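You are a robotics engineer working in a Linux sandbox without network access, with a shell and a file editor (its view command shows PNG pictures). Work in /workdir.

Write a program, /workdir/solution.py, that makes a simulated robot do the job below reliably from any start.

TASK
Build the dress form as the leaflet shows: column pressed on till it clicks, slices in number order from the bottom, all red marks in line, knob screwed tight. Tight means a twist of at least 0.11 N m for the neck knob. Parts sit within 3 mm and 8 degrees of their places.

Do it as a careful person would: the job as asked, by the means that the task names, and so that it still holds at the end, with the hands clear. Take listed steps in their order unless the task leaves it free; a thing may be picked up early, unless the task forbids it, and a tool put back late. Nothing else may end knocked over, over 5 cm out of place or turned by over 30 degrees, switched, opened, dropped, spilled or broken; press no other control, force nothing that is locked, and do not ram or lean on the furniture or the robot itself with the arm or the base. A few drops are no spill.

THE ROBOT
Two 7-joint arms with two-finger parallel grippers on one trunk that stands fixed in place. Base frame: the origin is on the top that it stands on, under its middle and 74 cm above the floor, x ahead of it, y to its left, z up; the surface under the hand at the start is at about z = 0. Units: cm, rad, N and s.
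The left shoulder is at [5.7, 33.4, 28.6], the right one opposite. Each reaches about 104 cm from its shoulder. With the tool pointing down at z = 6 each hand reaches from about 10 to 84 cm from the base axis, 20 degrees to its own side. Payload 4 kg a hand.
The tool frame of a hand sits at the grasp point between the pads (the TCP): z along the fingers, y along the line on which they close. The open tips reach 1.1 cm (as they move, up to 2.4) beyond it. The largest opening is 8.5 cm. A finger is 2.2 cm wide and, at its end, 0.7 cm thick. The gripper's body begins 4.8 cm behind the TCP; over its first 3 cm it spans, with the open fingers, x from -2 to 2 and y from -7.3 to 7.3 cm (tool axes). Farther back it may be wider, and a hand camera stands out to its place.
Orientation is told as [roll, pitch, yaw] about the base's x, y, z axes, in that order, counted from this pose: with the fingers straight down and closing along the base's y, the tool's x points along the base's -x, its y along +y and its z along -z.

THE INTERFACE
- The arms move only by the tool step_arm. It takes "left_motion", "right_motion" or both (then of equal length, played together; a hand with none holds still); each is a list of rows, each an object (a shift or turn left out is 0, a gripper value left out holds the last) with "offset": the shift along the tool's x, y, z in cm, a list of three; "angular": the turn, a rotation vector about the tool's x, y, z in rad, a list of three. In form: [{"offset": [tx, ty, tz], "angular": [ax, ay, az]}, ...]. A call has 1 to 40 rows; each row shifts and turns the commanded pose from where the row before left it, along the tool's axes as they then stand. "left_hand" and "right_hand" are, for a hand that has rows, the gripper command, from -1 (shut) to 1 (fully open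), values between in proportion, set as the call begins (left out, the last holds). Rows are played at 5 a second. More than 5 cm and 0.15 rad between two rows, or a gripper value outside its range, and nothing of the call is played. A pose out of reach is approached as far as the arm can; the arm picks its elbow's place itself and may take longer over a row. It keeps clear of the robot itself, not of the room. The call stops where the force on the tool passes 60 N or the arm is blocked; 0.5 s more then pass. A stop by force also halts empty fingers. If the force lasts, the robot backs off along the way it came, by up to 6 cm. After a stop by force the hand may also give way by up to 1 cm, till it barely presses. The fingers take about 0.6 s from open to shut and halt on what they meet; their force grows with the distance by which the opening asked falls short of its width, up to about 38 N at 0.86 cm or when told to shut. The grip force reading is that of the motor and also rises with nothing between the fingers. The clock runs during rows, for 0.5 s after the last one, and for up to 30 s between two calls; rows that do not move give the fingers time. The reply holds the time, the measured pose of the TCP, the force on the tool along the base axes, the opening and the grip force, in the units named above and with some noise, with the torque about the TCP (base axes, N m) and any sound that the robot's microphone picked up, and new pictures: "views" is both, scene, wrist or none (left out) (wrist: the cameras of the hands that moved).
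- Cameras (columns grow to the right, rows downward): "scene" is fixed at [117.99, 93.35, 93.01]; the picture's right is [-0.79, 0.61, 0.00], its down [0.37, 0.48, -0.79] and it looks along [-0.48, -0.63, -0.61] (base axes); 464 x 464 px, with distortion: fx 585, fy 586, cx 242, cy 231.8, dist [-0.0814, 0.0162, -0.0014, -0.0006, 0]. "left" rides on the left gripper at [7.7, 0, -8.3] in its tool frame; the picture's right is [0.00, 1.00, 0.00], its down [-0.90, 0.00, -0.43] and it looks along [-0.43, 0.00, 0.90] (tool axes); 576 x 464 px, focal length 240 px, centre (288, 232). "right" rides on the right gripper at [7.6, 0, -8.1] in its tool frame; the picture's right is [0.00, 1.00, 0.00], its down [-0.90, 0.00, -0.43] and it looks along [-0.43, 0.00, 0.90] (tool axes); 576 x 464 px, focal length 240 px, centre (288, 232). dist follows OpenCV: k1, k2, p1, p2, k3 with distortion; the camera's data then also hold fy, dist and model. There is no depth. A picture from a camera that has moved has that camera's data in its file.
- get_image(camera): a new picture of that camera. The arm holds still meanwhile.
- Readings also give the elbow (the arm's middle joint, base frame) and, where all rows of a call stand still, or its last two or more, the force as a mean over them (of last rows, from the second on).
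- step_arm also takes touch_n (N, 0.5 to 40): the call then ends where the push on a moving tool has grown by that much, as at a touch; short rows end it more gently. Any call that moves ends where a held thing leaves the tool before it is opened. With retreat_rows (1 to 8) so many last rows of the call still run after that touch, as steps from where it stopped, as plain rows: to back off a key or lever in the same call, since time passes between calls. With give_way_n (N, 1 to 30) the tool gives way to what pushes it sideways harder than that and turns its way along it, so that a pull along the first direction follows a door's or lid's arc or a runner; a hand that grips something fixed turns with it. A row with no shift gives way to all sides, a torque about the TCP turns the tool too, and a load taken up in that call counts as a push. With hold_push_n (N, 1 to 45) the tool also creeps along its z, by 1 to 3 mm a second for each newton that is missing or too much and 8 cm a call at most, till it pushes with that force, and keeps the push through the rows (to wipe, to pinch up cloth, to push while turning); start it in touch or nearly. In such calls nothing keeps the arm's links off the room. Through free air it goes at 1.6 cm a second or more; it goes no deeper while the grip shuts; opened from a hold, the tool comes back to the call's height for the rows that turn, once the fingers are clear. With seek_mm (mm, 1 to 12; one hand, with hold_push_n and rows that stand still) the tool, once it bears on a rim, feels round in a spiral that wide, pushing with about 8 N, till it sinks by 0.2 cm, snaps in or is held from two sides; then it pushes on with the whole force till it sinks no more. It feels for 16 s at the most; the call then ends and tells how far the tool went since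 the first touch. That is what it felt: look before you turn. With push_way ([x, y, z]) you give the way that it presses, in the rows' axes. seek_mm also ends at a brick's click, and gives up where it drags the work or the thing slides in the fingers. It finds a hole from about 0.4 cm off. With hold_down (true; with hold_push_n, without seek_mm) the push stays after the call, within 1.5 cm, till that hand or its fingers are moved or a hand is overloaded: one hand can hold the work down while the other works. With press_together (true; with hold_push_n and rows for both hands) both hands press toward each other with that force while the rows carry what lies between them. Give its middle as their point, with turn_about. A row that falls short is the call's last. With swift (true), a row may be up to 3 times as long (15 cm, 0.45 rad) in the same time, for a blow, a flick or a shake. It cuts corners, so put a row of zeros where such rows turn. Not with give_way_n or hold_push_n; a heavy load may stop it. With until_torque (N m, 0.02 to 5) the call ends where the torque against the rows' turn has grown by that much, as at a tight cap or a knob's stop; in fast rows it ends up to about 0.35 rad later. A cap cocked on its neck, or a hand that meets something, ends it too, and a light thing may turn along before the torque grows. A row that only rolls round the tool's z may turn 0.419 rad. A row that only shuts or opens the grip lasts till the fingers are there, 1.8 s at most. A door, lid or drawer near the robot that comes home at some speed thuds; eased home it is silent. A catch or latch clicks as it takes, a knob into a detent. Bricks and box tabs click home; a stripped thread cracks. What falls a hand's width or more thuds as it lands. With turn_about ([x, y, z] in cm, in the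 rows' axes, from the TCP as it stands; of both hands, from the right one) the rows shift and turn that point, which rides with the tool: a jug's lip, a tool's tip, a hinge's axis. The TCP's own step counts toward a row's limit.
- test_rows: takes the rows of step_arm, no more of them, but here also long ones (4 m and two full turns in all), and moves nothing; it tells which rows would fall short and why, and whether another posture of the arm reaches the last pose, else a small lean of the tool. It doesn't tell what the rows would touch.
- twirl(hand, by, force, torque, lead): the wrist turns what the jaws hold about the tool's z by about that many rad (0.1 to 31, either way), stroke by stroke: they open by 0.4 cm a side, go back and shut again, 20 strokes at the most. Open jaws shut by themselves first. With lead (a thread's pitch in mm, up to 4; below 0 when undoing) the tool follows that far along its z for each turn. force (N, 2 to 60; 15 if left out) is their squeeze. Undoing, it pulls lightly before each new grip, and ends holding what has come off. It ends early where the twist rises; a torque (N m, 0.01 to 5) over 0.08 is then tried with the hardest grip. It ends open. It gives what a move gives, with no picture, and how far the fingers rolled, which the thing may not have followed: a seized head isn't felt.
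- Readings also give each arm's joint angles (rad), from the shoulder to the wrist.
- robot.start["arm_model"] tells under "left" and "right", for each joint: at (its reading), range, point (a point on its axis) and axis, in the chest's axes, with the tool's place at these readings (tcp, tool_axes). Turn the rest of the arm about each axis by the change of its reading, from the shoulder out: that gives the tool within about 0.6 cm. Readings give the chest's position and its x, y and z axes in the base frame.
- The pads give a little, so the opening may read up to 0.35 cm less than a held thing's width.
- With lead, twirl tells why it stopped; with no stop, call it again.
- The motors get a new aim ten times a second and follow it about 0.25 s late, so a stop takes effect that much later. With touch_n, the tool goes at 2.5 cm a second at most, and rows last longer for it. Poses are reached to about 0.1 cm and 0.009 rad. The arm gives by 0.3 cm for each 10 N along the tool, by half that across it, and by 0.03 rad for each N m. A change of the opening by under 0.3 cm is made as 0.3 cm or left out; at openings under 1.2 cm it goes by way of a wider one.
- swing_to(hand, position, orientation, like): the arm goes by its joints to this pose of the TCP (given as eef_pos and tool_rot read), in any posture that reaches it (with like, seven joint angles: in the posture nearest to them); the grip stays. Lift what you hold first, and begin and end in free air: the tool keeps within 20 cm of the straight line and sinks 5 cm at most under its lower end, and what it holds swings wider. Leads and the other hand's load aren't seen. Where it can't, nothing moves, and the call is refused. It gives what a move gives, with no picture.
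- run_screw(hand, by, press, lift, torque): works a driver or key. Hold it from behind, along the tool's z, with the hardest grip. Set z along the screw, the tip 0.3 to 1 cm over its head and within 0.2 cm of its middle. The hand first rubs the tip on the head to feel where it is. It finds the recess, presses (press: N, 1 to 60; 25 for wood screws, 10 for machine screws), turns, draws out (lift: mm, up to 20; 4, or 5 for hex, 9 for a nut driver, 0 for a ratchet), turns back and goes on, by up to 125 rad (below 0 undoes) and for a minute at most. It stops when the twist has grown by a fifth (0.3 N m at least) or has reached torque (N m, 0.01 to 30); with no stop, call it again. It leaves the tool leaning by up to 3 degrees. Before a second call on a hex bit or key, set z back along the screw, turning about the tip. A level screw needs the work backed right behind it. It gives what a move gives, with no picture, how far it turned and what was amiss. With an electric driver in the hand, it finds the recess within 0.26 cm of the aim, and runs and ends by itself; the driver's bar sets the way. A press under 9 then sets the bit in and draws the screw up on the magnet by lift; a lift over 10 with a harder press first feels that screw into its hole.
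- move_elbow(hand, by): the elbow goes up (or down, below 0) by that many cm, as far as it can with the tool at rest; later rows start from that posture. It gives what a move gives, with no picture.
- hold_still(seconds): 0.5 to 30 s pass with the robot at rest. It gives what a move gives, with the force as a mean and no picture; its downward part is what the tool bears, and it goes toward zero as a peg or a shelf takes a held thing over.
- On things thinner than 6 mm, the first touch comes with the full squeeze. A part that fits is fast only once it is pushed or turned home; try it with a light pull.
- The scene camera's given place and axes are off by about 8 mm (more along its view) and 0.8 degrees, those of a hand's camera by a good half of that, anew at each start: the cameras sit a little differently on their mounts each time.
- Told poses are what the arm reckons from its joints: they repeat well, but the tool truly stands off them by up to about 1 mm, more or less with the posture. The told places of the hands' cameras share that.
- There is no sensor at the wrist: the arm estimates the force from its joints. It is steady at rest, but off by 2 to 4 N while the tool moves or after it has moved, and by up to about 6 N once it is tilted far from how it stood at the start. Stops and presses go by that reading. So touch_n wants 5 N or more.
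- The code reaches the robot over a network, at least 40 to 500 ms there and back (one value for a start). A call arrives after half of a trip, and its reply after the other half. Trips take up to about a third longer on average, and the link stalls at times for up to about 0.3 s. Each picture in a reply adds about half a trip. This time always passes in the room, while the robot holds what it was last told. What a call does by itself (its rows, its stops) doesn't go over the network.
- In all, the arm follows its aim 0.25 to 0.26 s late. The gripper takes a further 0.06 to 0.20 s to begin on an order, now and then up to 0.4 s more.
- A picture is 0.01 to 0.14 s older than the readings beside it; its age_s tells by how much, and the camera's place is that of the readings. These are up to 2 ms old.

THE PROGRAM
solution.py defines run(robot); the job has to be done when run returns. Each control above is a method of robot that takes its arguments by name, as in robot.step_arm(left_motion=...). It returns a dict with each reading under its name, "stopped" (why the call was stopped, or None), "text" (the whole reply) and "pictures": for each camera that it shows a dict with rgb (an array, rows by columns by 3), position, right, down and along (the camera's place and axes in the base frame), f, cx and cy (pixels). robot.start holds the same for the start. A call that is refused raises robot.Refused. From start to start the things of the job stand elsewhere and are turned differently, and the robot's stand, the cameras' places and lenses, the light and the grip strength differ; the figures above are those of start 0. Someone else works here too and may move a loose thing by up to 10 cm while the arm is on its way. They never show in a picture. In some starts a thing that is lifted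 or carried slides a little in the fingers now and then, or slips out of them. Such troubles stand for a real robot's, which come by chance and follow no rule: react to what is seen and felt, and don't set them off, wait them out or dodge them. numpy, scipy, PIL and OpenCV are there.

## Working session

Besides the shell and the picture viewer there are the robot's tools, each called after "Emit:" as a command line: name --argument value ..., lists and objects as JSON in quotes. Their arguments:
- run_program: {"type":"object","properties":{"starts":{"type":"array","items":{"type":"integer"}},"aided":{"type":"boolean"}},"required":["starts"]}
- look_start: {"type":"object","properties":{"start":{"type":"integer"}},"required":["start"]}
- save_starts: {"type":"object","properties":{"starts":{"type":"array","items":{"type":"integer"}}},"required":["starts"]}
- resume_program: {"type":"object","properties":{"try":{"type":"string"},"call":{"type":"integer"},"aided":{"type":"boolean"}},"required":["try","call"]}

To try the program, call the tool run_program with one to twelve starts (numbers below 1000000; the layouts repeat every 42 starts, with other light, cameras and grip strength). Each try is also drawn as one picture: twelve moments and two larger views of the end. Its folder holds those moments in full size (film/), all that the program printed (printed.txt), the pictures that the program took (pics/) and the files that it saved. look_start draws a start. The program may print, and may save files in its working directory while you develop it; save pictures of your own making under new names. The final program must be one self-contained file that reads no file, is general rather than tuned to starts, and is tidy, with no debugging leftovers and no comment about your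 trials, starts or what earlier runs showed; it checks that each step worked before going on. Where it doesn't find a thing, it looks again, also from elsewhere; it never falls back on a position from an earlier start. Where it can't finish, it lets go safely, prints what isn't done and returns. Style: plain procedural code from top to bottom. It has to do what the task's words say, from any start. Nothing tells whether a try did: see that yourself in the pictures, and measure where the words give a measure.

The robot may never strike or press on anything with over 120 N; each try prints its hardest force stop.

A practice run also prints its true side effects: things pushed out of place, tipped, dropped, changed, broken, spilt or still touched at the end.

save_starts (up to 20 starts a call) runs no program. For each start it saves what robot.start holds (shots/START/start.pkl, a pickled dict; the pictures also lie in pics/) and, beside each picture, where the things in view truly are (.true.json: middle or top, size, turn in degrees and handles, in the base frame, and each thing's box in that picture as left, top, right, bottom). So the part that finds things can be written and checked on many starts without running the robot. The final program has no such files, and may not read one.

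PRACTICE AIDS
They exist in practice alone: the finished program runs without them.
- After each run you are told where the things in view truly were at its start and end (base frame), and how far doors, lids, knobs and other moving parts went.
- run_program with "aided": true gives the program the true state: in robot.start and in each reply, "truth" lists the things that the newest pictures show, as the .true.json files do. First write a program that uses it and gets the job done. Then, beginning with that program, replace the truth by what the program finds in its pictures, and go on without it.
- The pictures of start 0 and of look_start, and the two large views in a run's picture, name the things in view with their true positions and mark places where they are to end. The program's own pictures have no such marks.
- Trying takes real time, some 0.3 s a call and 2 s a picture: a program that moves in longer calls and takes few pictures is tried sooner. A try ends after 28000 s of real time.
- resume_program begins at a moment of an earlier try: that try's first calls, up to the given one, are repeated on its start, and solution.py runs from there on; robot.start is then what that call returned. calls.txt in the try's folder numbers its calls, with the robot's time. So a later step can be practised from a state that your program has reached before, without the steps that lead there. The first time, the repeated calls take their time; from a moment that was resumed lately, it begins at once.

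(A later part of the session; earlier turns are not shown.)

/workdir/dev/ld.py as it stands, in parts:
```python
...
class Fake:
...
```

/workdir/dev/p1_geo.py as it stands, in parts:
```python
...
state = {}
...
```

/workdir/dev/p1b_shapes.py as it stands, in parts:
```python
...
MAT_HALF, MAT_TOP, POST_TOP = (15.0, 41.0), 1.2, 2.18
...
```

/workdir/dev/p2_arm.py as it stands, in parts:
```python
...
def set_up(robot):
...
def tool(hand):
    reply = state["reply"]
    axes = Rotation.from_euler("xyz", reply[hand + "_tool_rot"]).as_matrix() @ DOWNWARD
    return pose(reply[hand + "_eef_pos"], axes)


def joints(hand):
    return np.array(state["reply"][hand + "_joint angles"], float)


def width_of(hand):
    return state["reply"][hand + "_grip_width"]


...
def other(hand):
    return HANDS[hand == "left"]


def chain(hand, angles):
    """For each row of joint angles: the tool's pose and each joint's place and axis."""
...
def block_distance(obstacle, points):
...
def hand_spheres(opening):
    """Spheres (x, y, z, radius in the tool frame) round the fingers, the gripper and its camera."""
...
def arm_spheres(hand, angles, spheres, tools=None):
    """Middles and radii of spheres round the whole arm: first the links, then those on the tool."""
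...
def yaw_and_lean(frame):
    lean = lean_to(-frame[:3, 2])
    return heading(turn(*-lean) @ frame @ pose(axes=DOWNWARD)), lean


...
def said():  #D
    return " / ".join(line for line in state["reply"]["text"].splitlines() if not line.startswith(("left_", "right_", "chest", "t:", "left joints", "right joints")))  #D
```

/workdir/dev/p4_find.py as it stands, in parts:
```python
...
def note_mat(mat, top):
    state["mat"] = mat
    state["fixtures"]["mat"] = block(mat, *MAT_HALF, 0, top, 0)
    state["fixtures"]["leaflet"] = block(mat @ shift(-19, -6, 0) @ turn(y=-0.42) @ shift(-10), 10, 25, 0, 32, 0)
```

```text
 844.2    placed [51.45 7.10 26.11 yaw -1.3 tilt 0.1] [ 0.24 -1.69  0.08] 0.85
 854.0 confirm knob knob 0.85 [54.89 50.72 -0.02 yaw -47.6 tilt 0.3]
 854.0 bracing plan left 0.0 [ 2.   -1.48  0.  ] 2.54
 854.0 bracing plan right 0.0 [ 0.   -1.48  0.  ] 2.5
 857.8 pick knob left [54.90 50.72 -0.02 yaw -47.7 tilt 0.3] 0.02 0.84 slant 0.0 open 2.0 cost 0.25
 862.9    shut 2.49 2.48 31.8 [-1.81  0.77 -0.27] [0.2, 1.0, 1.9]
 878.2 brace right [ 0.16  0.75 -0.02  1.8  -1.65  1.4  -0.59] (np.float64(0.0827096637656508), np.float64(0.007798888158727019))
 882.9    shut 3.25 3.23 31.6 [-0.71  0.27  0.38] [3.3, 0.1, -1.2]
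 889.5    far fit knob 0.6 0.8 (np.float64(0.18846445531037703), np.float64(0.022806577424870158))
 889.5    in hand [0.25 2.86 1.22] [ -9.21  -7.82 -10.93] 0.8
 889.5    stack collar [51.36 7.16 26.09 yaw -0.8 tilt 0.2] [-0.87  0.68 -0.14] 0.67 off axis [-1.83  0.25]
 892.7    steer [ 1.27 -0.48  0.  ] [-0.47  0.18 -1.34]
 894.8    down [-0.17  0.58  6.06] True [1.0, 1.1, 2.1]
 902.4    first turn 4.6 [ 0.19  0.6  -0.62  1.16  0.34  1.48  1.34] [0.03 1.18 4.76] [-0.5, 2.2, 5.1] 
 905.3    pull [0.  0.5 1. ] [0.0, 1.7, -2.1] 2.3 
 969.9    twirl [-0.91  2.95] [-0.19 -0.05 -0.1 ] 3.61 3.25 fingers rolled: 14.312 / strokes: 6
1044.1    twirl [-0.88  2.97] [ 0.81 -0.25 -1.  ] 3.61 3.25 fingers rolled: 15.708 / strokes: 6
1081.9    twirl [-0.23  0.41] [ 0.11 -0.55 -0.6 ] 3.61 3.25 fingers rolled: 3.368 / strokes: 4 / stopped: the twist at the wrist rose to the torque asked for
1085.5    knob [51.35 7.14 26.58 yaw -0.5 tilt 0.2] [-0.06 -0.27  1.84] 0.73
The dress form is built and its knob is tight.

start 8: the program ran to its end; ended at 876 s after 407 calls; force stops 0; side effects: none; picture: runs/016_start8/film.png
truly, at the start (base frame, cm): form foot middle [51.5, 7.0, 2.7], turned 90.0 degrees; form slice middle [47.1, 19.2, 2.2], turned 101.0 degrees; form slice middle [39.0, -5.2, 2.2], turned 97.0 degrees; form slice middle [62.7, -26.8, 2.2], turned 131.0 degrees; form slice middle [33.4, 37.0, 2.0], turned 121.0 degrees; form slice middle [62.8, -1.6, 2.2], turned 76.0 degrees; form slice middle [42.6, 40.1, 2.2], turned 179.0 degrees; form slice middle [62.3, 49.0, 1.9], turned -94.0 degrees; form slice middle [48.9, -32.7, 2.2], turned 123.0 degrees; form slice middle [55.4, 20.8, 2.2], turned -90.0 degrees; form slice middle [39.6, -16.6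, 2.2], turned 94.0 degrees; form slice middle [50.4, -6.3, 2.2], turned -152.0 degrees; form slice middle [64.4, 31.3, 2.1], turned 69.0 degrees; form slice middle [39.1, 19.2, 2.2], turned 87.0 degrees; form slice middle [50.9, -24.6, 3.4], turned 178.0 degrees; form neck middle [40.9, -25.6, 2.2], turned -46.0 degrees
truly, at the end (base frame, cm): form foot middle [51.5, 7.0, 2.7], turned 90.0 degrees; form slice middle [51.4, 7.0, 8.2], turned 90.0 degrees; form slice middle [51.4, 7.0, 9.4], turned 90.0 degrees; form slice middle [51.5, 6.9, 10.6], turned 90.0 degrees; form slice middle [51.6, 7.0, 11.8], turned 90.0 degrees; form slice middle [51.7, 7.0, 13.0], turned 90.0 degrees; form slice middle [51.7, 7.0, 14.2], turned 90.0 degrees; form slice middle [51.7, 7.0, 15.4], turned 90.0 degrees; form slice middle [51.8, 7.0, 16.6], turned 90.0 degrees; form slice middle [52.0, 7.0, 17.8], turned 90.0 degrees; form slice middle [52.1, 6.9, 19.0], turned 90.0 degrees; form slice middle [51.8, 6.9, 20.2], turned 90.0 degrees; form slice middle [51.6, 7.0, 21.4], turned 89.0 degrees; form slice middle [51.5, 6.9, 22.6], turned 89.0 degrees; form slice middle [51.6, 6.9, 25.0], turned 89.0 degrees; form neck middle [51.6, 6.8, 25.1], turned -27.0 degrees
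93476924), np.float64(0.08759671006475607))
 585.1    in hand [-1.83  1.68  1.83] [28.52 -8.   40.83] 0.71
 585.1    stack slice 14 [51.60 6.96 22.89 yaw 89.5 tilt 0.1] [-0.36  0.25 -0.1 ] 0.96 off axis [0.26 0.72]
 587.8    steer [0.13 0.49 0.  ] [-0.33 -0.39 -0.07]
 592.1    down [ 0.17 -0.39 -0.77] False [1.2, -0.7, 3.3]
 596.4    placed [51.61 6.83 24.08 yaw 90.6 tilt 0.1] [ 0.1  -1.3  -0.16] 0.75
 601.9 confirm collar collar 0.81 [37.78 6.91 2.19 yaw -0.2 tilt 0.1]
 611.1 pick collar left [37.77 6.86 2.19 yaw -0.2 tilt 0.2] 0.05 0.81 slant 0.0 open 2.0 cost 0.71
 615.7    shut 2.56 2.66 29.6 [-0.64 -0.35  0.6 ] [-0.1, -0.9, 1.8]
 620.5    in hand [0.1  0.88 0.4 ] [ -5.77 -12.08  18.23] 0.82
 620.5    stack neck [51.59 6.83 24.11 yaw 91.4 tilt 0.1] [-0.17 -0.02  0.09] 0.77 off axis [ 0.19 -0.6 ]
 622.2    steer [-0.35  0.05 -0.  ] [ 0.35 -0.05  0.21]
 624.6    down [0.25 0.05 0.51] False [0.1, -0.8, 5.9]
 629.0    placed [51.60 6.82 26.10 yaw 1.4 tilt 0.0] [ 0.1  -0.11  0.01] 0.79
 634.4 confirm knob knob 0.93 [55.35 50.40 0.01 yaw -60.6 tilt 0.1]
 634.4 bracing plan left 0.0 [ 2.   -1.48  0.  ] 2.59
 634.4 bracing plan right 0.03 [ 0.   -1.48  0.  ] 2.45
 637.3 pick knob left [55.35 50.41 0.00 yaw -60.6 tilt 0.2] 0.01 0.93 slant 0.0 open 2.0 cost 0.24
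 642.6    shut 2.48 2.48 30.0 [-0.39 -0.45 -0.2 ] [-0.1, -0.8, 3.8]
 656.0 brace right [ 0.15  0.75 -0.02  1.81 -1.66  1.39 -0.58] (np.float64(0.08454263491213332), np.float64(0.005268683055683666))
 660.2    shut 3.24 3.23 30.3 [ 0.09 -0.24 -0.12] [-0.4, 1.1, 3.2]
 665.2    in hand [-1.74  1.26  0.43] [-23.88   4.81  11.14] 0.87
 665.2    stack collar [51.63 6.89 26.11 yaw 0.7 tilt 0.1] [0.27 0.66 0.14] 0.8 off axis [ 0.56 -0.05]
 667.9    steer [-1.05  0.12 -0.  ] [-0.45 -0.32  0.58]
 669.9    down [-0.15 -0.42  6.18] True [1.6, -0.4, 3.0]
 676.7    first turn 4.16 [ 0.21  0.59 -0.59  1.18  0.31  1.45  2.24] [-2.95 -2.32  5.48] [0.5, 0.5, 5.8] 
 679.5    pull [0.  0.1 2.2] [2.5, 0.7, -2.7] 1.9 
 681.0    pull [0.2 0.2 4.1] [1.5, 0.8, -4.6] 3.7 
 757.8    twirl [-0.85  3.  ] [0.59 0.12 0.4 ] 3.6 3.24 fingers rolled: 16.581 / strokes: 6
 831.9    twirl [-0.88  2.99] [ 0.49  0.92 -2.6 ] 3.6 3.24 fingers rolled: 15.708 / strokes: 6
 858.7    twirl [-0.33  0.87] [-0.01 -0.08 -0.8 ] 3.6 3.24 fingers rolled: 1.78 / strokes: 3 / stopped: the twist at the wrist rose to the torque asked for
 862.2    knob [51.63 6.80 26.40 yaw 0.7 tilt 0.2] [ 0.   -0.87  0.03] 0.85
The dress form is built and its knob is tight.

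start 10: the program ran to its end; ended at 1029 s after 425 calls; force stops 0; side effects: none; picture: runs/016_start10/film.png
truly, at the start (base frame, cm): form foot middle [51.5, 7.0, 2.7], turned 90.0 degrees; form slice middle [39.6, 35.8, 2.2], turned 70.0 degrees; form slice middle [39.0, -5.2, 2.2], turned 97.0 degrees; form slice middle [65.0, -17.7, 1.8], turned 96.0 degrees; form slice middle [29.8, 32.5, 1.0], turned 174.0 degrees; form slice middle [62.7, -6.6, 2.2], turned 99.0 degrees; form slice middle [47.7, 47.2, 2.2], turned -53.0 degrees; form slice middle [49.1, 30.6, 2.2], turned 97.0 degrees; form slice middle [53.2, -31.0, 2.2], turned 30.0 degrees; form slice middle [52.9, 18.0, 2.2], turned -159.0 degrees; form slice middle [40.9, -24.8, 2.2], turned 100.0 degrees; form slice middle [49.1, -5.2, 2.2], turned 84.0 degrees; form slice middle [59.1, 34.7, 2.2], turned -6.0 degrees; form slice middle [38.6, 23.2, 2.2], turned 92.0 degrees; form slice middle [54.8, -17.4, 3.4], turned -134.0 degrees; form neck middle [63.6, -27.5, 2.2], turned 32.0 degrees
truly, at the end (base frame, cm): form foot middle [51.5, 7.0, 2.7], turned 90.0 degrees; form slice middle [51.3, 7.0, 8.2], turned 91.0 degrees; form slice middle [51.2, 7.0, 9.4], turned 91.0 degrees; form slice middle [51.4, 7.0, 10.6], turned 91.0 degrees; form slice middle [51.6, 7.0, 11.8], turned 91.0 degrees; form slice middle [51.6, 7.0, 13.0], turned 92.0 degrees; form slice middle [51.6, 6.9, 14.2], turned 92.0 degrees; form slice middle [51.6, 6.9, 15.4], turned 91.0 degrees; form slice middle [51.7, 6.9, 16.6], turned 91.0 degrees; form slice middle [51.9, 6.9, 17.8], turned 91.0 degrees; form slice middle [51.9, 7.0, 19.0], turned 91.0 degrees; form slice middle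 [51.7, 7.0, 20.2], turned 91.0 degrees; form slice middle [51.5, 7.0, 21.4], turned 91.0 degrees; form slice middle [51.4, 7.0, 22.6], turned 91.0 degrees; form slice middle [51.4, 7.0, 25.0], turned 90.0 degrees; form neck middle [51.4, 7.0, 25.1], turned 38.0 degrees
e 14 [51.47 6.98 22.89 yaw 90.5 tilt 0.1] [ 0.21 -0.2  -0.08] 0.95 off axis [ 0.52 -0.14]
 720.0    steer [-0.92  0.67  0.  ] [ 0.32 -0.17 -0.65]
 725.3    down [-0.28  0.23 -0.85] False [-1.4, -0.7, -0.1]
 730.2    placed [51.43 7.05 24.08 yaw 1.0 tilt 0.2] [-0.43  0.65 -0.17] 0.78
 739.5    elbow right -0.78 -0.14 (np.float64(0.09382337640454234), np.float64(0.0005848797768746405))
 739.5 confirm collar collar 0.75 [37.71 6.97 2.19 yaw -0.1 tilt 0.2]
 749.3 pick collar right [37.70 6.96 2.18 yaw -0.1 tilt 0.2] 0.02 0.81 slant 0.0 open 2.0 cost 0.66
 754.7    shut 2.55 2.66 29.8 [ 0.14  0.13 -0.03] [-0.1, -0.4, 0.4]
 759.9    in hand [ 0.46 -1.15 -0.08] [  2.66 -19.56 -13.  ] 0.81
 759.9    stack neck [51.41 7.05 24.11 yaw 1.8 tilt 0.1] [-0.21 -0.01  0.13] 0.77 off axis [-0.12  0.5 ]
 763.3    steer [-0.38  0.66  0.  ] [ 0.28 -0.76 -0.48]
 765.9    down [-0.02  0.34  0.62] False [-0.5, -0.5, 2.9]
 771.0    placed [51.44 7.05 26.09 yaw 2.7 tilt 0.1] [ 0.37  0.06 -0.07] 0.82
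 780.2 confirm knob knob 0.88 [57.54 45.71 1.20 yaw -78.8 tilt 0.0]
 780.2 bracing plan left 0.0 [ 2.   -1.48  0.  ] 2.52
 780.2 bracing plan right 0.0 [ 0.   -1.48  0.  ] 2.58
 784.1 pick knob left [57.52 45.68 1.21 yaw -77.4 tilt 0.2] 0.04 0.94 slant 0.0 open 2.0 cost 0.26
 789.7    shut 2.48 2.48 30.0 [ 0.02 -0.25 -0.28] [1.3, -1.9, -0.5]
 805.5 brace right [ 0.16  0.75 -0.01  1.8  -1.66  1.4  -0.59] (np.float64(0.06213904214975491), np.float64(0.007825645300117175))
 810.3    shut 3.25 3.23 29.9 [-0.59  0.48  0.18] [2.4, -1.3, 2.7]
 814.3    in hand [-0.89  1.12  1.27] [ -1.98  -8.85 -20.48] 0.93
 814.3    stack collar [51.33 7.11 26.11 yaw 3.0 tilt 0.1] [-1.14  0.52  0.14] 0.74 off axis [-0.89  1.09]
 818.5    steer [ 0.44 -0.73  0.  ] [ 0.36  0.03 -1.  ]
 820.6    down [ 0.66 -0.57  5.6 ] True [1.1, 0.3, 0.9]
 828.3    first turn 4.6 [ 0.02  0.72 -1.05  1.16  0.6   1.56  1.35] [ 0.46 -0.37  4.4 ] [1.8, -2.8, 4.1] 
 831.4    pull [0.  0.2 0.2] [0.7, -3.9, -1.3] 1.2 
 833.2    pull [0.  0.5 1.7] [0.4, -3.9, -4.1] 4.2 
 898.0    twirl [-0.94  2.95] [ 0.39 -1.76 -1.1 ] 3.74 3.25 fingers rolled: 14.137 / strokes: 6
 972.1    twirl [-0.89  2.99] [ 0.49 -1.56 -1.7 ] 3.74 3.25 fingers rolled: 15.708 / strokes: 6
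1011.2    twirl [-0.34  0.85] [ 0.49 -0.86 -0.5 ] 3.71 3.25 fingers rolled: 3.368 / strokes: 4 / stopped: the twist at the wrist rose to the torque asked for
1015.1    knob [51.37 7.04 26.50 yaw 2.8 tilt 0.2] [ 0.39 -0.66  0.95] 0.87
The dress form is built and its knob is tight.

start 12: the program ran to its end; ended at 1003 s after 412 calls; force stops 0; side effects: none; picture: runs/016_start12/film.png
truly, at the start (base frame, cm): form foot middle [49.1, 2.5, 2.7], turned 135.0 degrees; form slice middle [38.6, 9.2, 2.2], turned 129.0 degrees; form slice middle [48.9, -15.0, 2.2], turned 142.0 degrees; form slice middle [76.9, -7.8, 2.2], turned -59.0 degrees; form slice middle [18.9, 9.9, 2.2], turned -50.0 degrees; form slice middle [64.7, 2.0, 2.2], turned -67.0 degrees; form slice middle [25.4, 31.8, 2.2], turned 6.0 degrees; form slice middle [31.4, 16.3, 2.2], turned 73.0 degrees; form slice middle [72.1, -23.8, 2.2], turned 132.0 degrees; form slice middle [45.9, 16.5, 2.2], turned 135.0 degrees; form slice middle [62.6, -27.7, 2.2], turned -81.0 degrees; form slice middle [56.1, -7.8, 2.2], turned 129.0 degrees; form slice middle [35.5, 28.3, 2.2], turned -10.0 degrees; form slice middle [29.8, -0.1, 2.2], turned -42.0 degrees; form slice middle [67.2, -17.3, 3.4], turned -128.0 degrees; form neck middle [78.2, -19.7, 2.2], turned 56.0 degrees
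truly, at the end (base frame, cm): form foot middle [49.2, 2.5, 2.7], turned 135.0 degrees; form slice middle [49.1, 2.4, 8.2], turned 134.0 degrees; form slice middle [49.0, 2.4, 9.4], turned 134.0 degrees; form slice middle [49.2, 2.6, 13.0], turned 134.0 degrees; form slice middle [49.4, 2.7, 17.8], turned 134.0 degrees; form slice middle [49.4, 2.7, 19.0], turned 134.0 degrees; form slice middle [49.2, 2.6, 20.2], turned 134.0 degrees; form slice middle [49.1, 2.5, 21.4], turned 134.0 degrees; form slice middle [49.0, 2.5, 22.6], turned 134.0 degrees; form slice middle [49.0, 2.5, 25.0], turned 134.0 degrees; form neck middle [49.0, 2.5, 25.1], turned 39.0 degrees; neck plate middle [49.0, 2.5, 26.3], turned 135.0 degrees; form column middle [49.2, 2.5, 5.4], turned 134.0 degrees; neck knob middle [49.1, 2.5, 27.7], turned -131.0 degrees
1.1]
 702.5    placed [49.06 2.56 24.10 yaw -91.5 tilt 0.1] [-0.26  0.53 -0.01] 0.66
 708.7 confirm collar collar 0.73 [39.46 -7.21 2.16 yaw -0.0 tilt 0.2]
 717.4 pick collar right [39.50 -7.23 2.16 yaw -0.5 tilt 0.3] 0.05 0.82 slant 0.0 open 2.0 cost 0.66
 723.1    shut 2.56 2.66 35.4 [-1.06  1.08  0.13] [3.0, -0.7, 1.2]
 728.4    in hand [ 0.16 -0.05 -0.14] [ 2.08 -9.19 -5.2 ] 0.75
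 728.4    stack neck [49.05 2.58 24.10 yaw -91.5 tilt 0.0] [-0.13  0.26 -0.04] 0.79 off axis [-1.27  1.36]
 732.0    steer [ 0.88 -0.81 -0.  ] [ 0.42  1.11 -0.06]
 734.6    down [0.82 0.31 0.74] False [3.1, -2.5, 3.4]
 739.8    placed [49.03 2.57 26.11 yaw -0.5 tilt 0.2] [-0.11 -0.18  0.07] 0.78
 746.6 confirm knob knob 0.81 [17.04 21.53 1.20 yaw -16.2 tilt 0.2]
 746.6 bracing plan left 1.62 [ 1.   -1.57 -1.6 ] 2.32
 746.6 bracing plan right 0.64 [ 0.   -1.48 -0.8 ] 2.58
 750.6 pick knob right [17.06 21.53 1.19 yaw -16.2 tilt 0.2] 0.02 0.87 slant 0.0 open 2.0 cost 0.25
 756.2    shut 2.48 2.48 34.8 [-0.23  1.08  0.68] [3.6, -1.0, 1.7]
 767.5    elbow right 0.68 0.44 (np.float64(0.2638181191654614), np.float64(0.0033594415804475736))
 774.5 brace left [-0.13  1.31 -0.83  0.86 -0.62  1.87 -1.22] (np.float64(0.05541779019465201), np.float64(0.0021832826155079943))
 779.7    shut 6.59 6.56 34.8 [-0.22  0.   -0.11] [-0.2, -0.2, 1.1]
 786.6    elbow right -0.62 -0.46 (np.float64(0.056333907728330586), np.float64(0.004230868040971726))
 786.6    in hand [-0.11 -2.05  0.89] [-5.72 -4.16 36.55] 0.89
 786.6    stack collar [49.01 2.44 26.10 yaw -1.4 tilt 0.0] [-0.25 -1.22  0.01] 0.79 off axis [-1.63 -0.03]
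 789.0    steer [ 0.23 -0.06  0.  ] [-0.23  0.06 -0.17]
 791.4    down [0.87 0.26 5.53] True [2.8, -1.3, 2.3]
 799.3    first turn 4.6 [ 0.92  0.63  0.48  1.04 -0.27  1.52 -2.09] [-0.63 -0.14  4.73] [3.9, 1.0, 4.2] 
 802.5    pull [-0.2 -0.2  0.1] [4.0, 0.3, -1.8] 0.1 
 804.4    pull [-0.4 -0.2  1.5] [3.8, 0.4, -4.1] 2.1 
 868.0    twirl [ 0.55 -2.94] [ 1.4   1.96 -0.3 ] 3.76 6.59 fingers rolled: 13.439 / strokes: 5
 942.0    twirl [ 0.48 -2.8 ] [ 0.4   1.26 -2.9 ] 3.76 6.59 fingers rolled: 15.533 / strokes: 6
 982.3    twirl [-0.15 -0.21] [-0.1   1.06 -0.3 ] 3.72 6.59 fingers rolled: 4.259 / strokes: 4 / stopped: the twist at the wrist rose to the torque asked for
 986.2    knob [49.08 2.49 26.65 yaw -1.6 tilt 0.2] [0.74 0.43 2.5 ] 0.86
1000.3    elbow left -0.69 -0.51 (np.float64(0.08999999999999947), np.float64(0.0028804058242961976))
The dress form is built and its knob is tight.

start 15: the program ran to its end; ended at 1142 s after 474 calls; force stops 0; side effects: none; picture: runs/016_start15/film.png
truly, at the start (base frame, cm): form foot middle [56.6, 1.4, 2.7], turned 90.0 degrees; form slice middle [53.4, 13.0, 2.2], turned -178.0 degrees; form slice middle [44.0, -14.3, 2.2], turned -60.0 degrees; form slice middle [63.6, -31.6, 2.2], turned 24.0 degrees; form slice middle [37.4, 31.6, 1.8], turned -7.0 degrees; form slice middle [62.0, -14.6, 2.2], turned 95.0 degrees; form slice middle [64.4, 39.0, 2.2], turned 26.0 degrees; form slice middle [47.9, 30.8, 2.2], turned -96.0 degrees; form slice middle [46.9, -38.2, 2.2], turned -57.0 degrees; form slice middle [66.9, 13.3, 2.2], turned 74.0 degrees; form slice middle [46.8, -25.2, 2.2], turned 86.0 degrees; form slice middle [54.2, -10.8, 2.2], turned 84.0 degrees; form slice middle [63.0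, 25.9, 2.2], turned 36.0 degrees; form slice middle [44.3, 13.6, 2.2], turned 87.0 degrees; form slice middle [55.7, -22.8, 3.4], turned -33.0 degrees; form neck middle [61.1, -41.7, 1.1], turned -175.0 degrees
truly, at the end (base frame, cm): form foot middle [56.7, 1.4, 2.7], turned 90.0 degrees; form slice middle [56.5, 1.4, 8.2], turned 90.0 degrees; form slice middle [56.5, 1.4, 9.4], turned 90.0 degrees; form slice middle [56.6, 1.4, 10.6], turned 90.0 degrees; form slice middle [56.7, 1.4, 11.8], turned 90.0 degrees; form slice middle [56.7, 1.4, 13.0], turned 90.0 degrees; form slice middle [56.7, 1.4, 14.2], turned 90.0 degrees; form slice middle [56.7, 1.4, 15.4], turned 90.0 degrees; form slice middle [56.8, 1.4, 16.6], turned 90.0 degrees; form slice middle [56.9, 1.4, 17.8], turned 90.0 degrees; form slice middle [57.0, 1.4, 19.0], turned 90.0 degrees; form slice middle [56.7, 1.4, 20.2], turned 90.0 degrees; form slice middle [56.5, 1.5, 21.4], turned 90.0 degrees; form slice middle [56.5, 1.5, 22.6], turned 90.0 degrees; form slice middle [56.5, 1.4, 25.0], turned 89.0 degrees; form neck middle [56.6, 1.5, 25.1], turned -145.0 degrees
  -6.95] 0.89
 826.2    stack slice 14 [56.52 1.48 22.89 yaw 89.5 tilt 0.1] [ 0.34 -0.1  -0.09] 0.96 off axis [-0.3   0.17]
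 829.5    steer [-0.05  0.51 -0.  ] [ 0.15 -0.51 -0.07]
 834.9    down [0.35 0.19 0.73] False [-0.4, -1.2, 1.5]
 839.7    placed [56.54 1.56 24.13 yaw 44.7 tilt 0.1] [0.15 0.79 0.28] 0.56
 846.6 confirm collar collar 0.83 [42.82 1.52 2.18 yaw -0.1 tilt 0.1]
 856.7 pick collar right [42.81 1.53 2.18 yaw -0.1 tilt 0.1] 0.01 0.83 slant 0.0 open 2.0 cost 0.65
 861.9    shut 2.55 2.66 24.8 [1.03 1.1  1.09] [-1.4, -1.0, -0.5]
 868.5    in hand [0.92 0.68 0.67] [-6.27 -9.71  3.25] 0.84
 868.5    stack neck [56.52 1.56 24.10 yaw 44.7 tilt 0.0] [-0.21  0.02 -0.02] 0.83 off axis [-0.36  0.98]
 872.0    steer [ 0.02 -0.6  -0.  ] [0.38 0.1  1.55]
 874.5    down [-0.22  0.2   0.45] False [-0.2, -1.9, -1.4]
 877.8 no glide right [ 0.49  0.85 -0.43  0.51  0.31  1.82  1.64] [62.2 -4.1 33.6]
 881.9    placed [56.51 1.59 26.10 yaw 44.4 tilt 0.1] [-0.03  0.3   0.02] 0.8
 891.7 confirm knob knob 0.87 [57.40 45.46 0.01 yaw 75.1 tilt 0.3]
 891.7 bracing plan left 0.01 [ 2.   -1.48  0.  ] 2.48
 891.7 bracing plan right 0.0 [ 0.   -1.48  0.  ] 2.56
 895.8 pick knob left [57.43 45.52 0.00 yaw 74.8 tilt 0.6] 0.07 0.96 slant 0.0 open 2.0 cost 0.29
 901.2    shut 2.4 2.48 24.8 [ 1.45 -0.49  1.25] [-0.3, -0.4, -0.9]
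 916.9 brace right [ 0.04  0.81 -0.01  1.65 -1.55  1.46 -0.69] (np.float64(0.03493417856546665), np.float64(0.0007490111133486071))
 921.8    shut 3.24 3.23 24.6 [ 0.57  0.12 -0.62] [-1.7, 0.0, -3.2]
 926.6    in hand [ 1.53 -1.24  0.06] [  6.5   19.66 -16.91] 0.85
 926.6    stack collar [56.62 1.51 26.09 yaw 44.0 tilt 0.2] [ 1.11 -0.79 -0.08] 0.8 off axis [0.72 0.49]
 929.9    steer [-0.72 -0.47 -0.  ] [0.82 0.57 2.01]
 932.3    down [ 0.12 -0.03  6.61] False [1.6, 0.8, 4.9]
 938.9    first turn 3.86 [ 0.42  0.76 -0.37  0.81  0.26  1.61  2.34] [-0.48 -1.13  5.71] [-3.1, 0.5, 3.9] 
 942.0    pull [0.4 0.4 0.5] [-2.4, -1.1, -2.9] 0.4 
 943.8    pull [0.3 0.6 2. ] [-1.9, -1.1, -6.0] 4.4 
1021.0    twirl [-0.61  2.8 ] [ 0.26 -0.8  -2.1 ] 3.72 3.24 fingers rolled: 16.232 / strokes: 6
1095.3    twirl [-0.64  2.8 ] [-0.34 -0.2  -2.6 ] 3.63 3.24 fingers rolled: 15.708 / strokes: 6
1123.2    twirl [-0.29  1.1 ] [-0.34  0.1  -0.9 ] 3.63 3.24 fingers rolled: 2.182 / strokes: 3 / stopped: the twist at the wrist rose to the torque asked for
1127.0    knob [56.57 1.53 26.61 yaw 44.2 tilt 0.1] [-0.57  0.23  2.12] 0.84
The dress form is built and its knob is tight.
```

```bash
cd /workdir/runs; for s in 1 2 4 9 16 18 3 6 8 10 12 15; do echo "== $s"; grep -a "NOT \|LOST\|stopped \|failed\|left the tool\|REFUSED\|missed\|make room\|looked again\|no glide\|heard\|seek\|survey" 016_start$s/printed.txt | grep -av "twirl\|heard  snap\|heard: snap" | cut -c1-170; done
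```

```text
== 1
  85.0 survey 12 [('collar', 0.69)] [array([0.526, 0.006]), array([0.41 , 0.017])]
 125.8 no glide right [ 1.14  0.64 -0.15  2.02  2.33  0.32  0.65] [60.1 -3.5 11.4]
 125.8 REFUSED swing_to it found no way there; nothing moved
 125.8 REFUSED swing_to it found no way there; nothing moved
 125.8 no glide right [ 1.14  0.64 -0.15  2.02  2.33  0.32  0.65] [ 53.5 -16.   11.4]
 125.8 REFUSED swing_to it found no way there; nothing moved
 125.8 REFUSED swing_to it found no way there; nothing moved
 125.8 no glide right [ 1.14  0.64 -0.15  2.02  2.33  0.32  0.65] [ 66.3 -14.5  11.4]
 125.8 REFUSED swing_to it found no way there; nothing moved
 125.8 no glide right [ 1.14  0.64 -0.15  2.02  2.33  0.32  0.65] [ 60.6 -20.2  11.4]
 125.8 REFUSED swing_to it found no way there; nothing moved
 125.8 REFUSED swing_to it found no way there; nothing moved
 125.8 no glide right [ 1.14  0.64 -0.15  2.02  2.33  0.32  0.65] [36.3 20.9 11.4]
 700.6    close_on failed [2.43 1.13 0.77] 
 710.1 looked again 2 []
 733.0    close_on failed [-1.02 -1.16 -2.51] 
 739.4 looked again 2 []
1067.8 no glide right [ 0.78  0.51  0.01  1.88 -0.01  0.75 -1.55] [46.7 17.7 33.5]
== 2
  66.2 survey 12 [('column', 0.62), ('slice 13', 0.63)] [array([0.957, 0.006]), array([0.687, 0.009])]
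 750.2 no glide right [ 1.4   1.03  0.22  0.82 -0.29  1.18  0.64] [56.5 -8.7  9.1]
== 4
  73.0 survey 12 [('neck', 0.69)] [array([0.874, 0.004]), array([1.22 , 0.005])]
 376.6 no glide right [ 0.11  1.08 -0.14  0.83 -0.11  0.81  0.58] [65.  -7.2  8.8]
 588.4 no glide right [0.74 1.03 0.31 0.99 0.18 0.96 0.91] [68.5 -3.8  6.4]
 607.8    NOT CLEAR right False 0.26 [ 0.02  0.97 -0.44  1.79 -2.92  0.36 -2.8 ]
 607.8 no glide right [ 0.02  0.97 -0.44  1.79 -2.92  0.36 -2.8 ] [67.8 -2.9  9. ]
 607.8 no glide right [ 0.02  0.97 -0.44  1.79 -2.92  0.36 -2.8 ] [70.2 -5.3  9. ]
 776.8 no glide right [ 1.14  0.79 -0.52  1.45  0.42  1.02 -0.45] [ 47. -54.  34.]
== 9
  73.7 survey 12 [('column', 0.48), ('slice 11', 0.68), ('neck', 0.41), ('collar', 0.59)] [array([0.552, 0.009]), array([0.575, 0.006])]
 565.4 no glide right [0.77 0.96 0.17 1.23 0.49 0.82 0.09] [68.8 -4.5  6.7]
 589.4    NOT CLEAR right False 0.12 [-0.18  1.07 -0.83  1.53  1.02  0.28  2.99]
 738.5 no glide right [ 1.31  1.13 -0.02  0.68 -0.26  1.19  1.12] [58.1 -7.5  8.9]
 738.5 no glide right [ 1.31  1.13 -0.02  0.68 -0.26  1.19  1.12] [ 51.  -11.8   8.9]
 738.5 no glide right [ 1.31  1.13 -0.02  0.68 -0.26  1.19  1.12] [62.3 -0.5  8.9]
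 738.5 no glide right [ 1.31  1.13 -0.02  0.68 -0.26  1.19  1.12] [ 56.7 -14.6   8.9]
== 16
  79.6 survey 12 [('column', 0.54), ('slice 2', 0.54), ('slice 9', 0.58), ('slice 10', 0.61), ('slice 11', 0.66), ('slice 12', 0.49), ('neck', 0.56), ('collar', 0.48)] [a
 123.8 glide missed left 1.41 0.03 [ 1.78  1.4   1.3   1.39 -0.44  0.88 -1.34] the left forearm leant on something, up to 44 N / hardest press of base, trunk or arm so fa
 127.4 no glide left [ 1.39  1.06  0.33  1.37  0.78  1.   -2.19] [ 48.  -10.1   7.6]
 273.9    left the tool hardest press of base, trunk or arm so far: 49 N / stopped in row 4 (left hand): the held thing left the tool; the commanded pose is now the measu
 275.8    LOST slice 2 [39.21 -5.24 8.17 yaw 96.9 tilt 0.2] hardest press of base, trunk or arm so far: 49 N
 275.8    stopped hardest press of base, trunk or arm so far: 49 N
 614.3    close_on failed [-0.47 -0.62  8.73] hardest press of base, trunk or arm so far: 49 N
 621.9 looked again 2 [('neck', 0.56), ('collar', 0.48)]
== 18
  74.1 survey 12 [('slice 7', 0.69)] [array([0.615, 0.008]), array([0.244, 0.005])]
 418.5    left the tool stopped in row 4 (right hand): the held thing left the tool; the commanded pose is now the measured one 0.96
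 420.1    LOST slice 8 [84.84 -20.14 8.10 yaw -22.8 tilt 19.5] 
 420.1    stopped 
 646.6    heard  thud
 646.6    left the tool heard: thud / stopped in row 9 (right hand): the held thing left the tool; the commanded pose is now the measured one 0.0
 648.2    LOST slice 14 [50.28 -15.05 18.82 yaw 136.0 tilt 0.1] 
 648.2    stopped 
 648.2 no glide right [ 0.64  0.5   0.4   1.54 -0.2   1.15 -0.97] [43.5  8.1 30.8]
 662.6 looked again 3 []
 766.8    NOT CLEAR right True -0.44 [ 1.13  0.99 -0.41  1.04  0.24  1.08  0.9 ]
 768.7 no glide right [ 1.02  1.01 -0.48  1.03  0.29  1.13  1.22] [20.5 25.1  7.4]
== 3
  78.7 survey 12 [('slice 9', 0.69), ('slice 13', 0.69), ('neck', 0.65), ('collar', 0.61)] [array([0.583, 0.012]), array([0.15 , 0.011])]
 142.1 no glide left [ 1.15  1.    0.59  1.01 -0.36  1.28 -1.73] [ 45.1 -15.5   5.3]
 843.5 looked again 3 []
== 6
  83.1 survey 12 [] [array([0.61 , 0.011]), array([0.763, 0.006])]
 533.8    close_on failed [-1.1  -2.09  7.53] 
 550.4 looked again 2 []
 566.5    close_on failed [-0.84 -0.96  8.62] 
 587.0 looked again 2 []
== 8
  79.8 survey 12 [('slice 14', 0.67), ('neck', 0.68)] [array([0.293, 0.009]), array([0.395, 0.006])]
== 10
 105.4 survey 12 [] [array([0.481, 0.003]), array([0.481, 0.015])]
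 227.6    close_on failed [-1.48 -2.32  8.43] 
 233.3 looked again 2 []
== 12
  82.5 survey 12 [] [array([0.208, 0.004]), array([0.692, 0.006])]
 282.3    stopped the right tool went since the first touch: [-0.02, -0.04, -0.53] / stopped in row 10 (right hand): it sank and bears again, or is held from two sides; t
 282.3    seek [-0.22 -0.07 -0.52] [4.8, 1.0, 1.9] the right tool went since the first touch: [-0.02, -0.04, -0.53] / stopped in row 10 (right hand): it sank and bears ag
== 15
  77.8 survey 12 [('column', 0.56), ('slice 11', 0.69), ('collar', 0.59)] [array([0.732, 0.013]), array([0.616, 0.004])]
 547.0 no glide left [0.8  1.07 0.06 0.75 0.05 1.4  0.9 ] [56.8  9.6 27. ]
 664.3 looked again 3 []
 745.5    NOT CLEAR right True -0.43 [1.01 0.94 0.27 1.42 0.32 1.34 0.67]
 877.8 no glide right [ 0.49  0.85 -0.43  0.51  0.31  1.82  1.64] [62.2 -4.1 33.6]
```

```bash
cd /workdir/dev; cat > t40.py <<'EOF'
exec(open('/workdir/dev/ld.py').read())
def load_trail(run,s):
    start,LOG=pickle.load(open(f'../runs/{run}_start{s}/log.pkl','rb')); set_up(Fake(start))
    return start,LOG,pickle.load(open(f'../runs/{run}_start{s}/trail.pkl','rb'))
def restore(e):
    side,control,args,reply,parts,load,mount,mat,axis,tone,nv=e
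    state.update(reply=reply,parts={n:dict(p) for n,p in parts.items()},load=dict(load),mount=dict(mount),axis=axis,tone=tone)
    if mat is not None: note_mat(mat,MAT_TOP)
if __name__=='__main__':
    start,LOG,T=load_trail(sys.argv[1],int(sys.argv[2])); t0,t1=map(float,sys.argv[3:5])
    for e in T:
        if t0<=e[3]['t']<=t1:
            restore(e); h=e[0]; state['bracing']=other(h)
            sp=hand_spheres(width_of(h))
            m,r=arm_spheres(h,joints(h)[None],sp); m2,r2=arm_spheres(other(h),joints(other(h))[None],hand_spheres(width_of(other(h))))
            d=np.linalg.norm(m[0][:,None]-m2[0][None],axis=2)-r[:,None]-r2[None]; i,j=np.unravel_index(d.argmin(),d.shape)
            print(e[3]['t'],h,e[1],tool(h)[:3,3],'yaw %.2f'%yaw_and_lean(tool(h))[0],joints(h),'gap %.2f'%d.min(),i,j,e[3][other(h)+'_ft_force'],said()[:80])
EOF
OMP_NUM_THREADS=1 python3 t40.py 016 16 905 1015
```

```text
909.2 right swing_to [51.46  5.72 36.4 ] yaw 1.56 [ 0.171  0.628  0.     1.782 -1.648  1.381 -0.728] gap 37.24 48 13 [0.0, -0.1, 0.3] hardest press of base, trunk or arm so far: 49 N
910.6 right step_arm [51.46  5.74 30.51] yaw 1.55 [ 0.166  0.74  -0.012  1.826 -1.681  1.382 -0.578] gap 38.52 48 13 [-0.1, -0.1, 0.4] hardest press of base, trunk or arm so far: 49 N
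911.8 right step_arm [51.42  5.76 27.49] yaw 1.55 [ 0.162  0.803 -0.017  1.834 -1.691  1.388 -0.504] gap 38.73 48 13 [0.1, 0.0, 0.4] hardest press of base, trunk or arm so far: 49 N
913.8 right step_arm [51.39  5.78 24.49] yaw 1.55 [ 0.161  0.869 -0.021  1.834 -1.702  1.393 -0.436] gap 39.92 48 13 [0.0, -0.1, 0.4] hardest press of base, trunk or arm so far: 49 N
915.6 right step_arm [51.39  5.78 24.51] yaw 1.55 [ 0.161  0.867 -0.021  1.834 -1.702  1.391 -0.438] gap 39.62 48 13 [0.1, -0.1, 0.4] hardest press of base, trunk or arm so far: 49 N
920.1 left step_arm [44.48  4.42 34.81] yaw -2.78 [ 1.1    0.461  0.789  1.237 -0.323  1.566 -0.724] gap 5.85 58 46 [1.7, 0.1, 3.2] hardest press of base, trunk or arm so far: 49 N
921.6 left move_elbow [44.47  4.43 34.8 ] yaw -2.77 [ 1.004  0.431  0.611  1.236 -0.244  1.545 -0.799] gap 5.81 58 46 [1.6, 0.0, 3.1] left hand out of reach, approached as far as the arm can: row 1 / hardest press 
924.1 left step_arm [51.77  7.13 30.61] yaw -2.82 [ 0.834  0.548  0.583  1.185 -0.29   1.47  -0.623] gap 2.20 58 32 [1.7, 0.0, 3.1] hardest press of base, trunk or arm so far: 49 N
926.8 left step_arm [51.81  7.12 29.96] yaw -2.82 [ 0.834  0.552  0.579  1.203 -0.29   1.45  -0.621] gap 1.58 58 32 [2.1, -0.5, 2.6] hardest press of base, trunk or arm so far: 49 N / stopped in row 8 (left hand):
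932.6 left step_arm [51.31  6.87 29.89] yaw 0.25 [ 0.401  0.552 -0.218  1.15   0.112  1.466  2.29 ] gap 1.63 29 32 [-0.2, -2.7, 1.6] hardest press of base, trunk or arm so far: 49 N
934.0 left step_arm [51.27  6.89 29.92] yaw 0.25 [ 0.405  0.552 -0.218  1.15   0.113  1.468  2.288] gap 1.52 39 45 [-0.1, -2.6, 2.6] hardest press of base, trunk or arm so far: 49 N
935.8 left step_arm [51.26  6.87 30.03] yaw 0.25 [ 0.405  0.552 -0.218  1.147  0.115  1.473  2.288] gap 1.48 39 45 [-0.1, -2.4, 4.1] hardest press of base, trunk or arm so far: 49 N
937.6 left step_arm [51.28  6.86 30.17] yaw 0.25 [ 0.407  0.553 -0.218  1.136  0.115  1.482  2.286] gap 1.66 39 45 [-0.2, -2.4, 6.5] hardest press of base, trunk or arm so far: 49 N
938.8 left step_arm [51.25  6.86 30.  ] yaw 0.25 [ 0.403  0.552 -0.22   1.147  0.113  1.473  2.288] gap 1.59 39 45 [-0.6, -1.8, 4.9] hardest press of base, trunk or arm so far: 49 N
940.6 left step_arm [51.2   6.76 30.13] yaw 0.25 [ 0.4    0.553 -0.222  1.14   0.106  1.478  2.292] gap 1.47 39 45 [1.2, 0.5, 4.1] hardest press of base, trunk or arm so far: 49 N
942.0 left step_arm [51.55  6.9  29.71] yaw 0.25 [ 0.4    0.546 -0.22   1.164  0.117  1.445  2.288] gap 1.37 29 32 [1.2, 0.6, 4.1] hardest press of base, trunk or arm so far: 49 N
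1013.6 left twirl [51.54  7.   29.47] yaw -0.28 [ 0.145  0.634 -0.733  1.161  0.407  1.491  2.615] gap 1.21 39 51 [2.3, 0.8, 2.9] hardest press of base, trunk or arm so far: 49 N / fingers rolled: 16.232 / stro
1015.0 left step_arm [51.55  7.   29.47] yaw -0.28 [ 0.145  0.634 -0.733  1.161  0.407  1.491  2.615] gap 1.18 39 51 [2.4, 0.8, 2.9] hardest press of base, trunk or arm so far: 49 N
```

View /workdir/runs/016_start16/film.png

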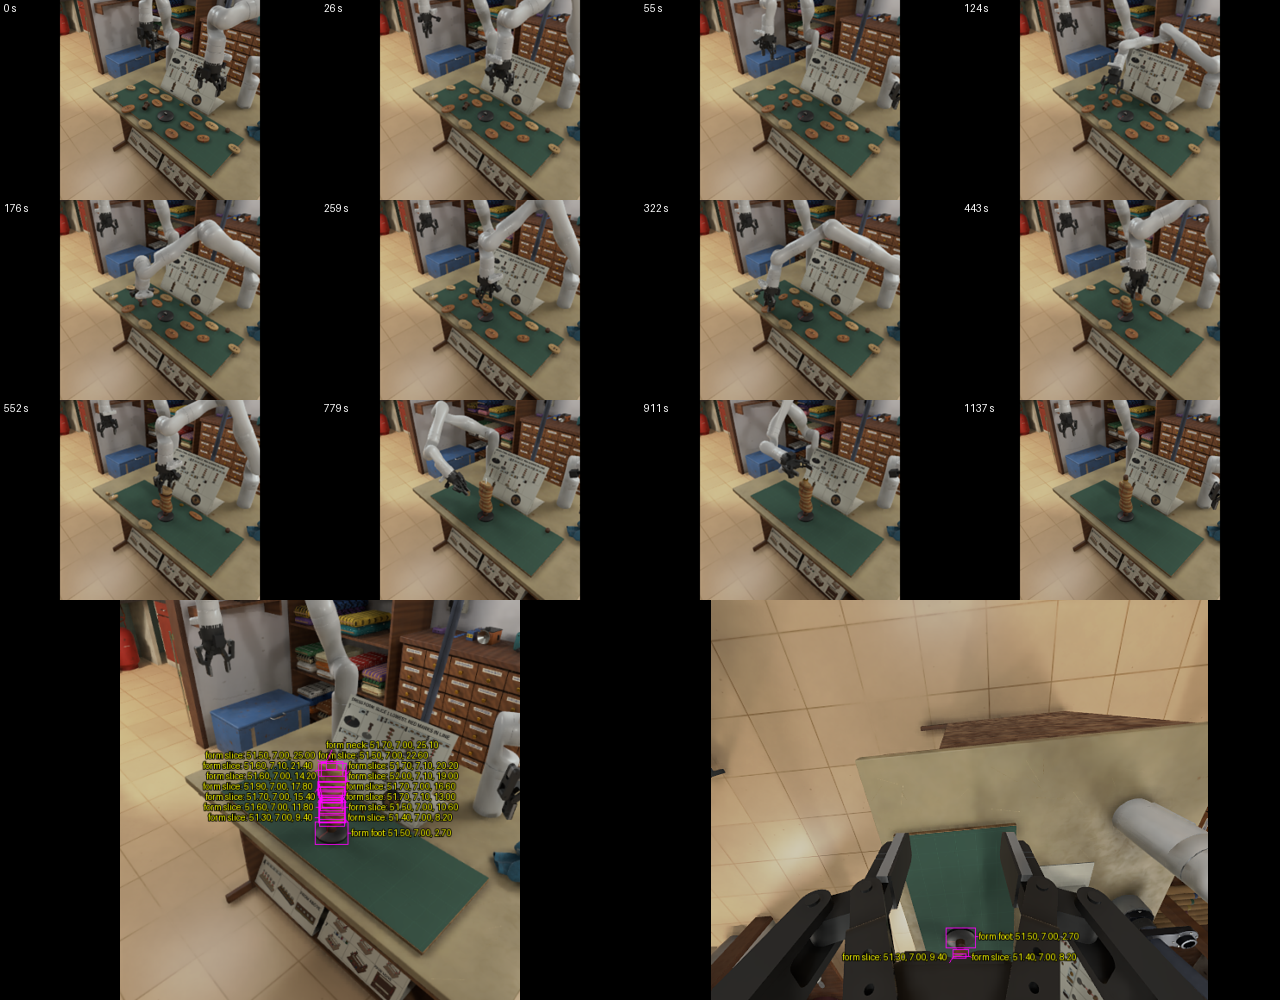

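```bash
cd /workdir/dev; head -8 ../runs/016_start16/printed.txt | cut -c1-400; ls ../runs/016_start16/film; cat > t41.py <<'EOF'
exec(open('/workdir/dev/t40.py').read().split("if __name__")[0])
start,LOG,T=load_trail('016',16)
for i,e in enumerate(T):
    if 105<=e[3]['t']<=135:
        restore(e); h=e[0]
        f,p,s=chain(h,joints(h)[None])
        m,r=arm_spheres(h,joints(h)[None],hand_spheres(3))
        print(e[3]['t'],h,e[1],len(e[2].get(h+'_motion',[])),tool(h)[:3,3],joints(h),'elbow',e[3][h+'_elbow'],p[0,3].round(1),'wrist',p[0,5].round(1),'leaf gaps',(block_distance(state['fixtures']['leaflet'],m[0,2:12])-5.5).round(1),said()[:200])
print(fmt(state['mat']))
print(state['arm']['left']['points'],state['arm']['left']['at'])
EOF
OMP_NUM_THREADS=1 python3 t41.py
```

```text
   5.0    elbow left -0.92 -0.54 (np.float64(0.09899494936611922), np.float64(0.0022360679029642177))
  47.2    elbow left -0.66 -0.45 (np.float64(0.07141428428542822), np.float64(0.006560865472636068))
  69.7    elbow right -0.61 -0.34 (np.float64(0.06816474030383865), np.float64(0.0038406260792854235))
  79.6    elbow right 0.61 0.18 (np.float64(0.0618764917137586), np.float64(0.003988510613443402))
  79.6 survey 12 [('column', 0.54), ('slice 2', 0.54), ('slice 9', 0.58), ('slice 10', 0.61), ('slice 11', 0.66), ('slice 12', 0.49), ('neck', 0.56), ('collar', 0.48)] [array([0.196, 0.012]), array([0.591, 0.009])]
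 111.0 confirm column column 0.72 [57.09 -5.67 2.65 yaw -155.4 tilt 84.3]
 123.8 glide missed left 1.41 0.03 [ 1.78  1.4   1.3   1.39 -0.44  0.88 -1.34] the left forearm leant on something, up to 44 N / hardest press of base, trunk or arm so far: 49 N
 127.4    elbow left 1.3 0.33 (np.float64(0.1360743731562698), np.float64(0.0054007146643153155))
00_0s.png
01_26s.png
02_55s.png
03_124s.png
04_176s.png
05_259s.png
06_322s.png
07_443s.png
08_552s.png
09_779s.png
10_911s.png
11_1137s.png
108.3 right step_arm 5 [58.24 -1.28 10.65] [ 0.667  0.991  0.234  0.925 -0.127  1.358 -2.583] elbow [34.1, -11.6, 51.48] [ 34.1 -11.6  51.5] wrist [60.3  2.4 41.3] leaf gaps [ 3.   8.9 15.6 22.5 22.5 24.6 27.5 31.  35.  38.9] 
111.0 right step_arm 6 [58.2  -5.47 11.62] [ 0.234  0.812 -0.056  1.365 -0.471  0.974 -2.075] elbow [35.81, -26.5, 57.6] [ 35.8 -26.5  57.5] wrist [ 60.3 -18.2  39.7] leaf gaps [ 7.3 13.3 20.7 28.5 28.5 28.7 30.1 32.3 35.3 38.3] 
117.3 right step_arm 12 [ 46.94 -53.91  34.02] [-0.382  0.356  0.14   1.312 -0.049  1.478 -1.143] elbow [19.5, -39.0, 68.01] [ 19.5 -39.   68. ] wrist [ 47.  -53.9  65. ] leaf gaps [14.4 20.9 28.3 36.1 36.1 37.3 39.5 42.4 45.8 49.8] 
123.8 left step_arm 26 [ 48.37 -10.63   8.83] [ 1.775  1.395  1.302  1.386 -0.438  0.883 -1.344] elbow [-1.39, -7.91, 35.4] [-1.4 -7.9 35.3] wrist [ 26.1 -21.   27.6] leaf gaps [ 1.9  3.8  5.7  7.6  7.6  4.   0.3 -3.3 -2.3  2.1] the left forearm leant on something, up to 44 N / hardest press of base, trunk or arm so far: 49 N
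127.4 left move_elbow 0 [ 48.15 -10.13   7.52] [ 1.389  1.065  0.328  1.37   0.78   1.    -2.192] elbow [13.21, -3.2, 48.79] [13.2 -3.2 48.8] wrist [ 25.9 -20.9  26.1] leaf gaps [ 4.5  7.6 10.8 14.4 14.4  9.6  5.1  1.6  0.9  1.3] left hand out of reach, approached as far as the arm can: row 1 / the left forearm leant on something, up to 44 N / hardest press of base, trunk or arm so far: 49 N
129.8 left step_arm 3 [ 48.16 -10.14  21.92] [ 1.386  0.833  0.326  1.316  0.75   1.187 -1.965] elbow [12.28, 2.39, 56.7] [12.3  2.4 56.7] wrist [ 25.9 -20.9  40.6] leaf gaps [ 7.5 12.2 17.1 22.4 22.4 18.8 15.5 12.6 10.3  8.9] hardest press of base, trunk or arm so far: 49 N
131.5 left swing_to 0 [ 48.01 -10.18  21.94] [ 1.23   0.822  0.026  1.3    0.941  1.309 -2.065] elbow [16.82, 4.09, 57.2] [16.8  4.1 57.2] wrist [ 25.9 -21.1  40.7] leaf gaps [ 6.9 11.6 16.9 22.5 22.5 19.2 16.2 13.3 10.9  9. ] hardest press of base, trunk or arm so far: 49 N
134.3 left step_arm 5 [ 48.03 -10.14   7.65] [ 1.257  1.044  0.075  1.365  0.984  1.122 -2.304] elbow [17.81, -1.4, 49.72] [17.7 -1.5 49.7] wrist [ 25.8 -20.9  26.3] leaf gaps [ 4.1  7.1 10.8 15.  15.  10.5  6.3  3.   1.7  1.3] hardest press of base, trunk or arm so far: 49 N
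  49.05    6.87  -0.00 yaw    0.1 tilt  0.0
[[ 6.   32.99 15.73]
 [ 5.67 33.41 28.56]
 [12.95 39.95 47.2 ]
 [20.38 45.47 66.1 ]
 [37.32 34.25 61.41]
 [46.04 28.79 58.9 ]
 [46.07 28.77 42.15]] [-0.667  0.483 -1.155  1.628  0.454  1.329  2.584]
```

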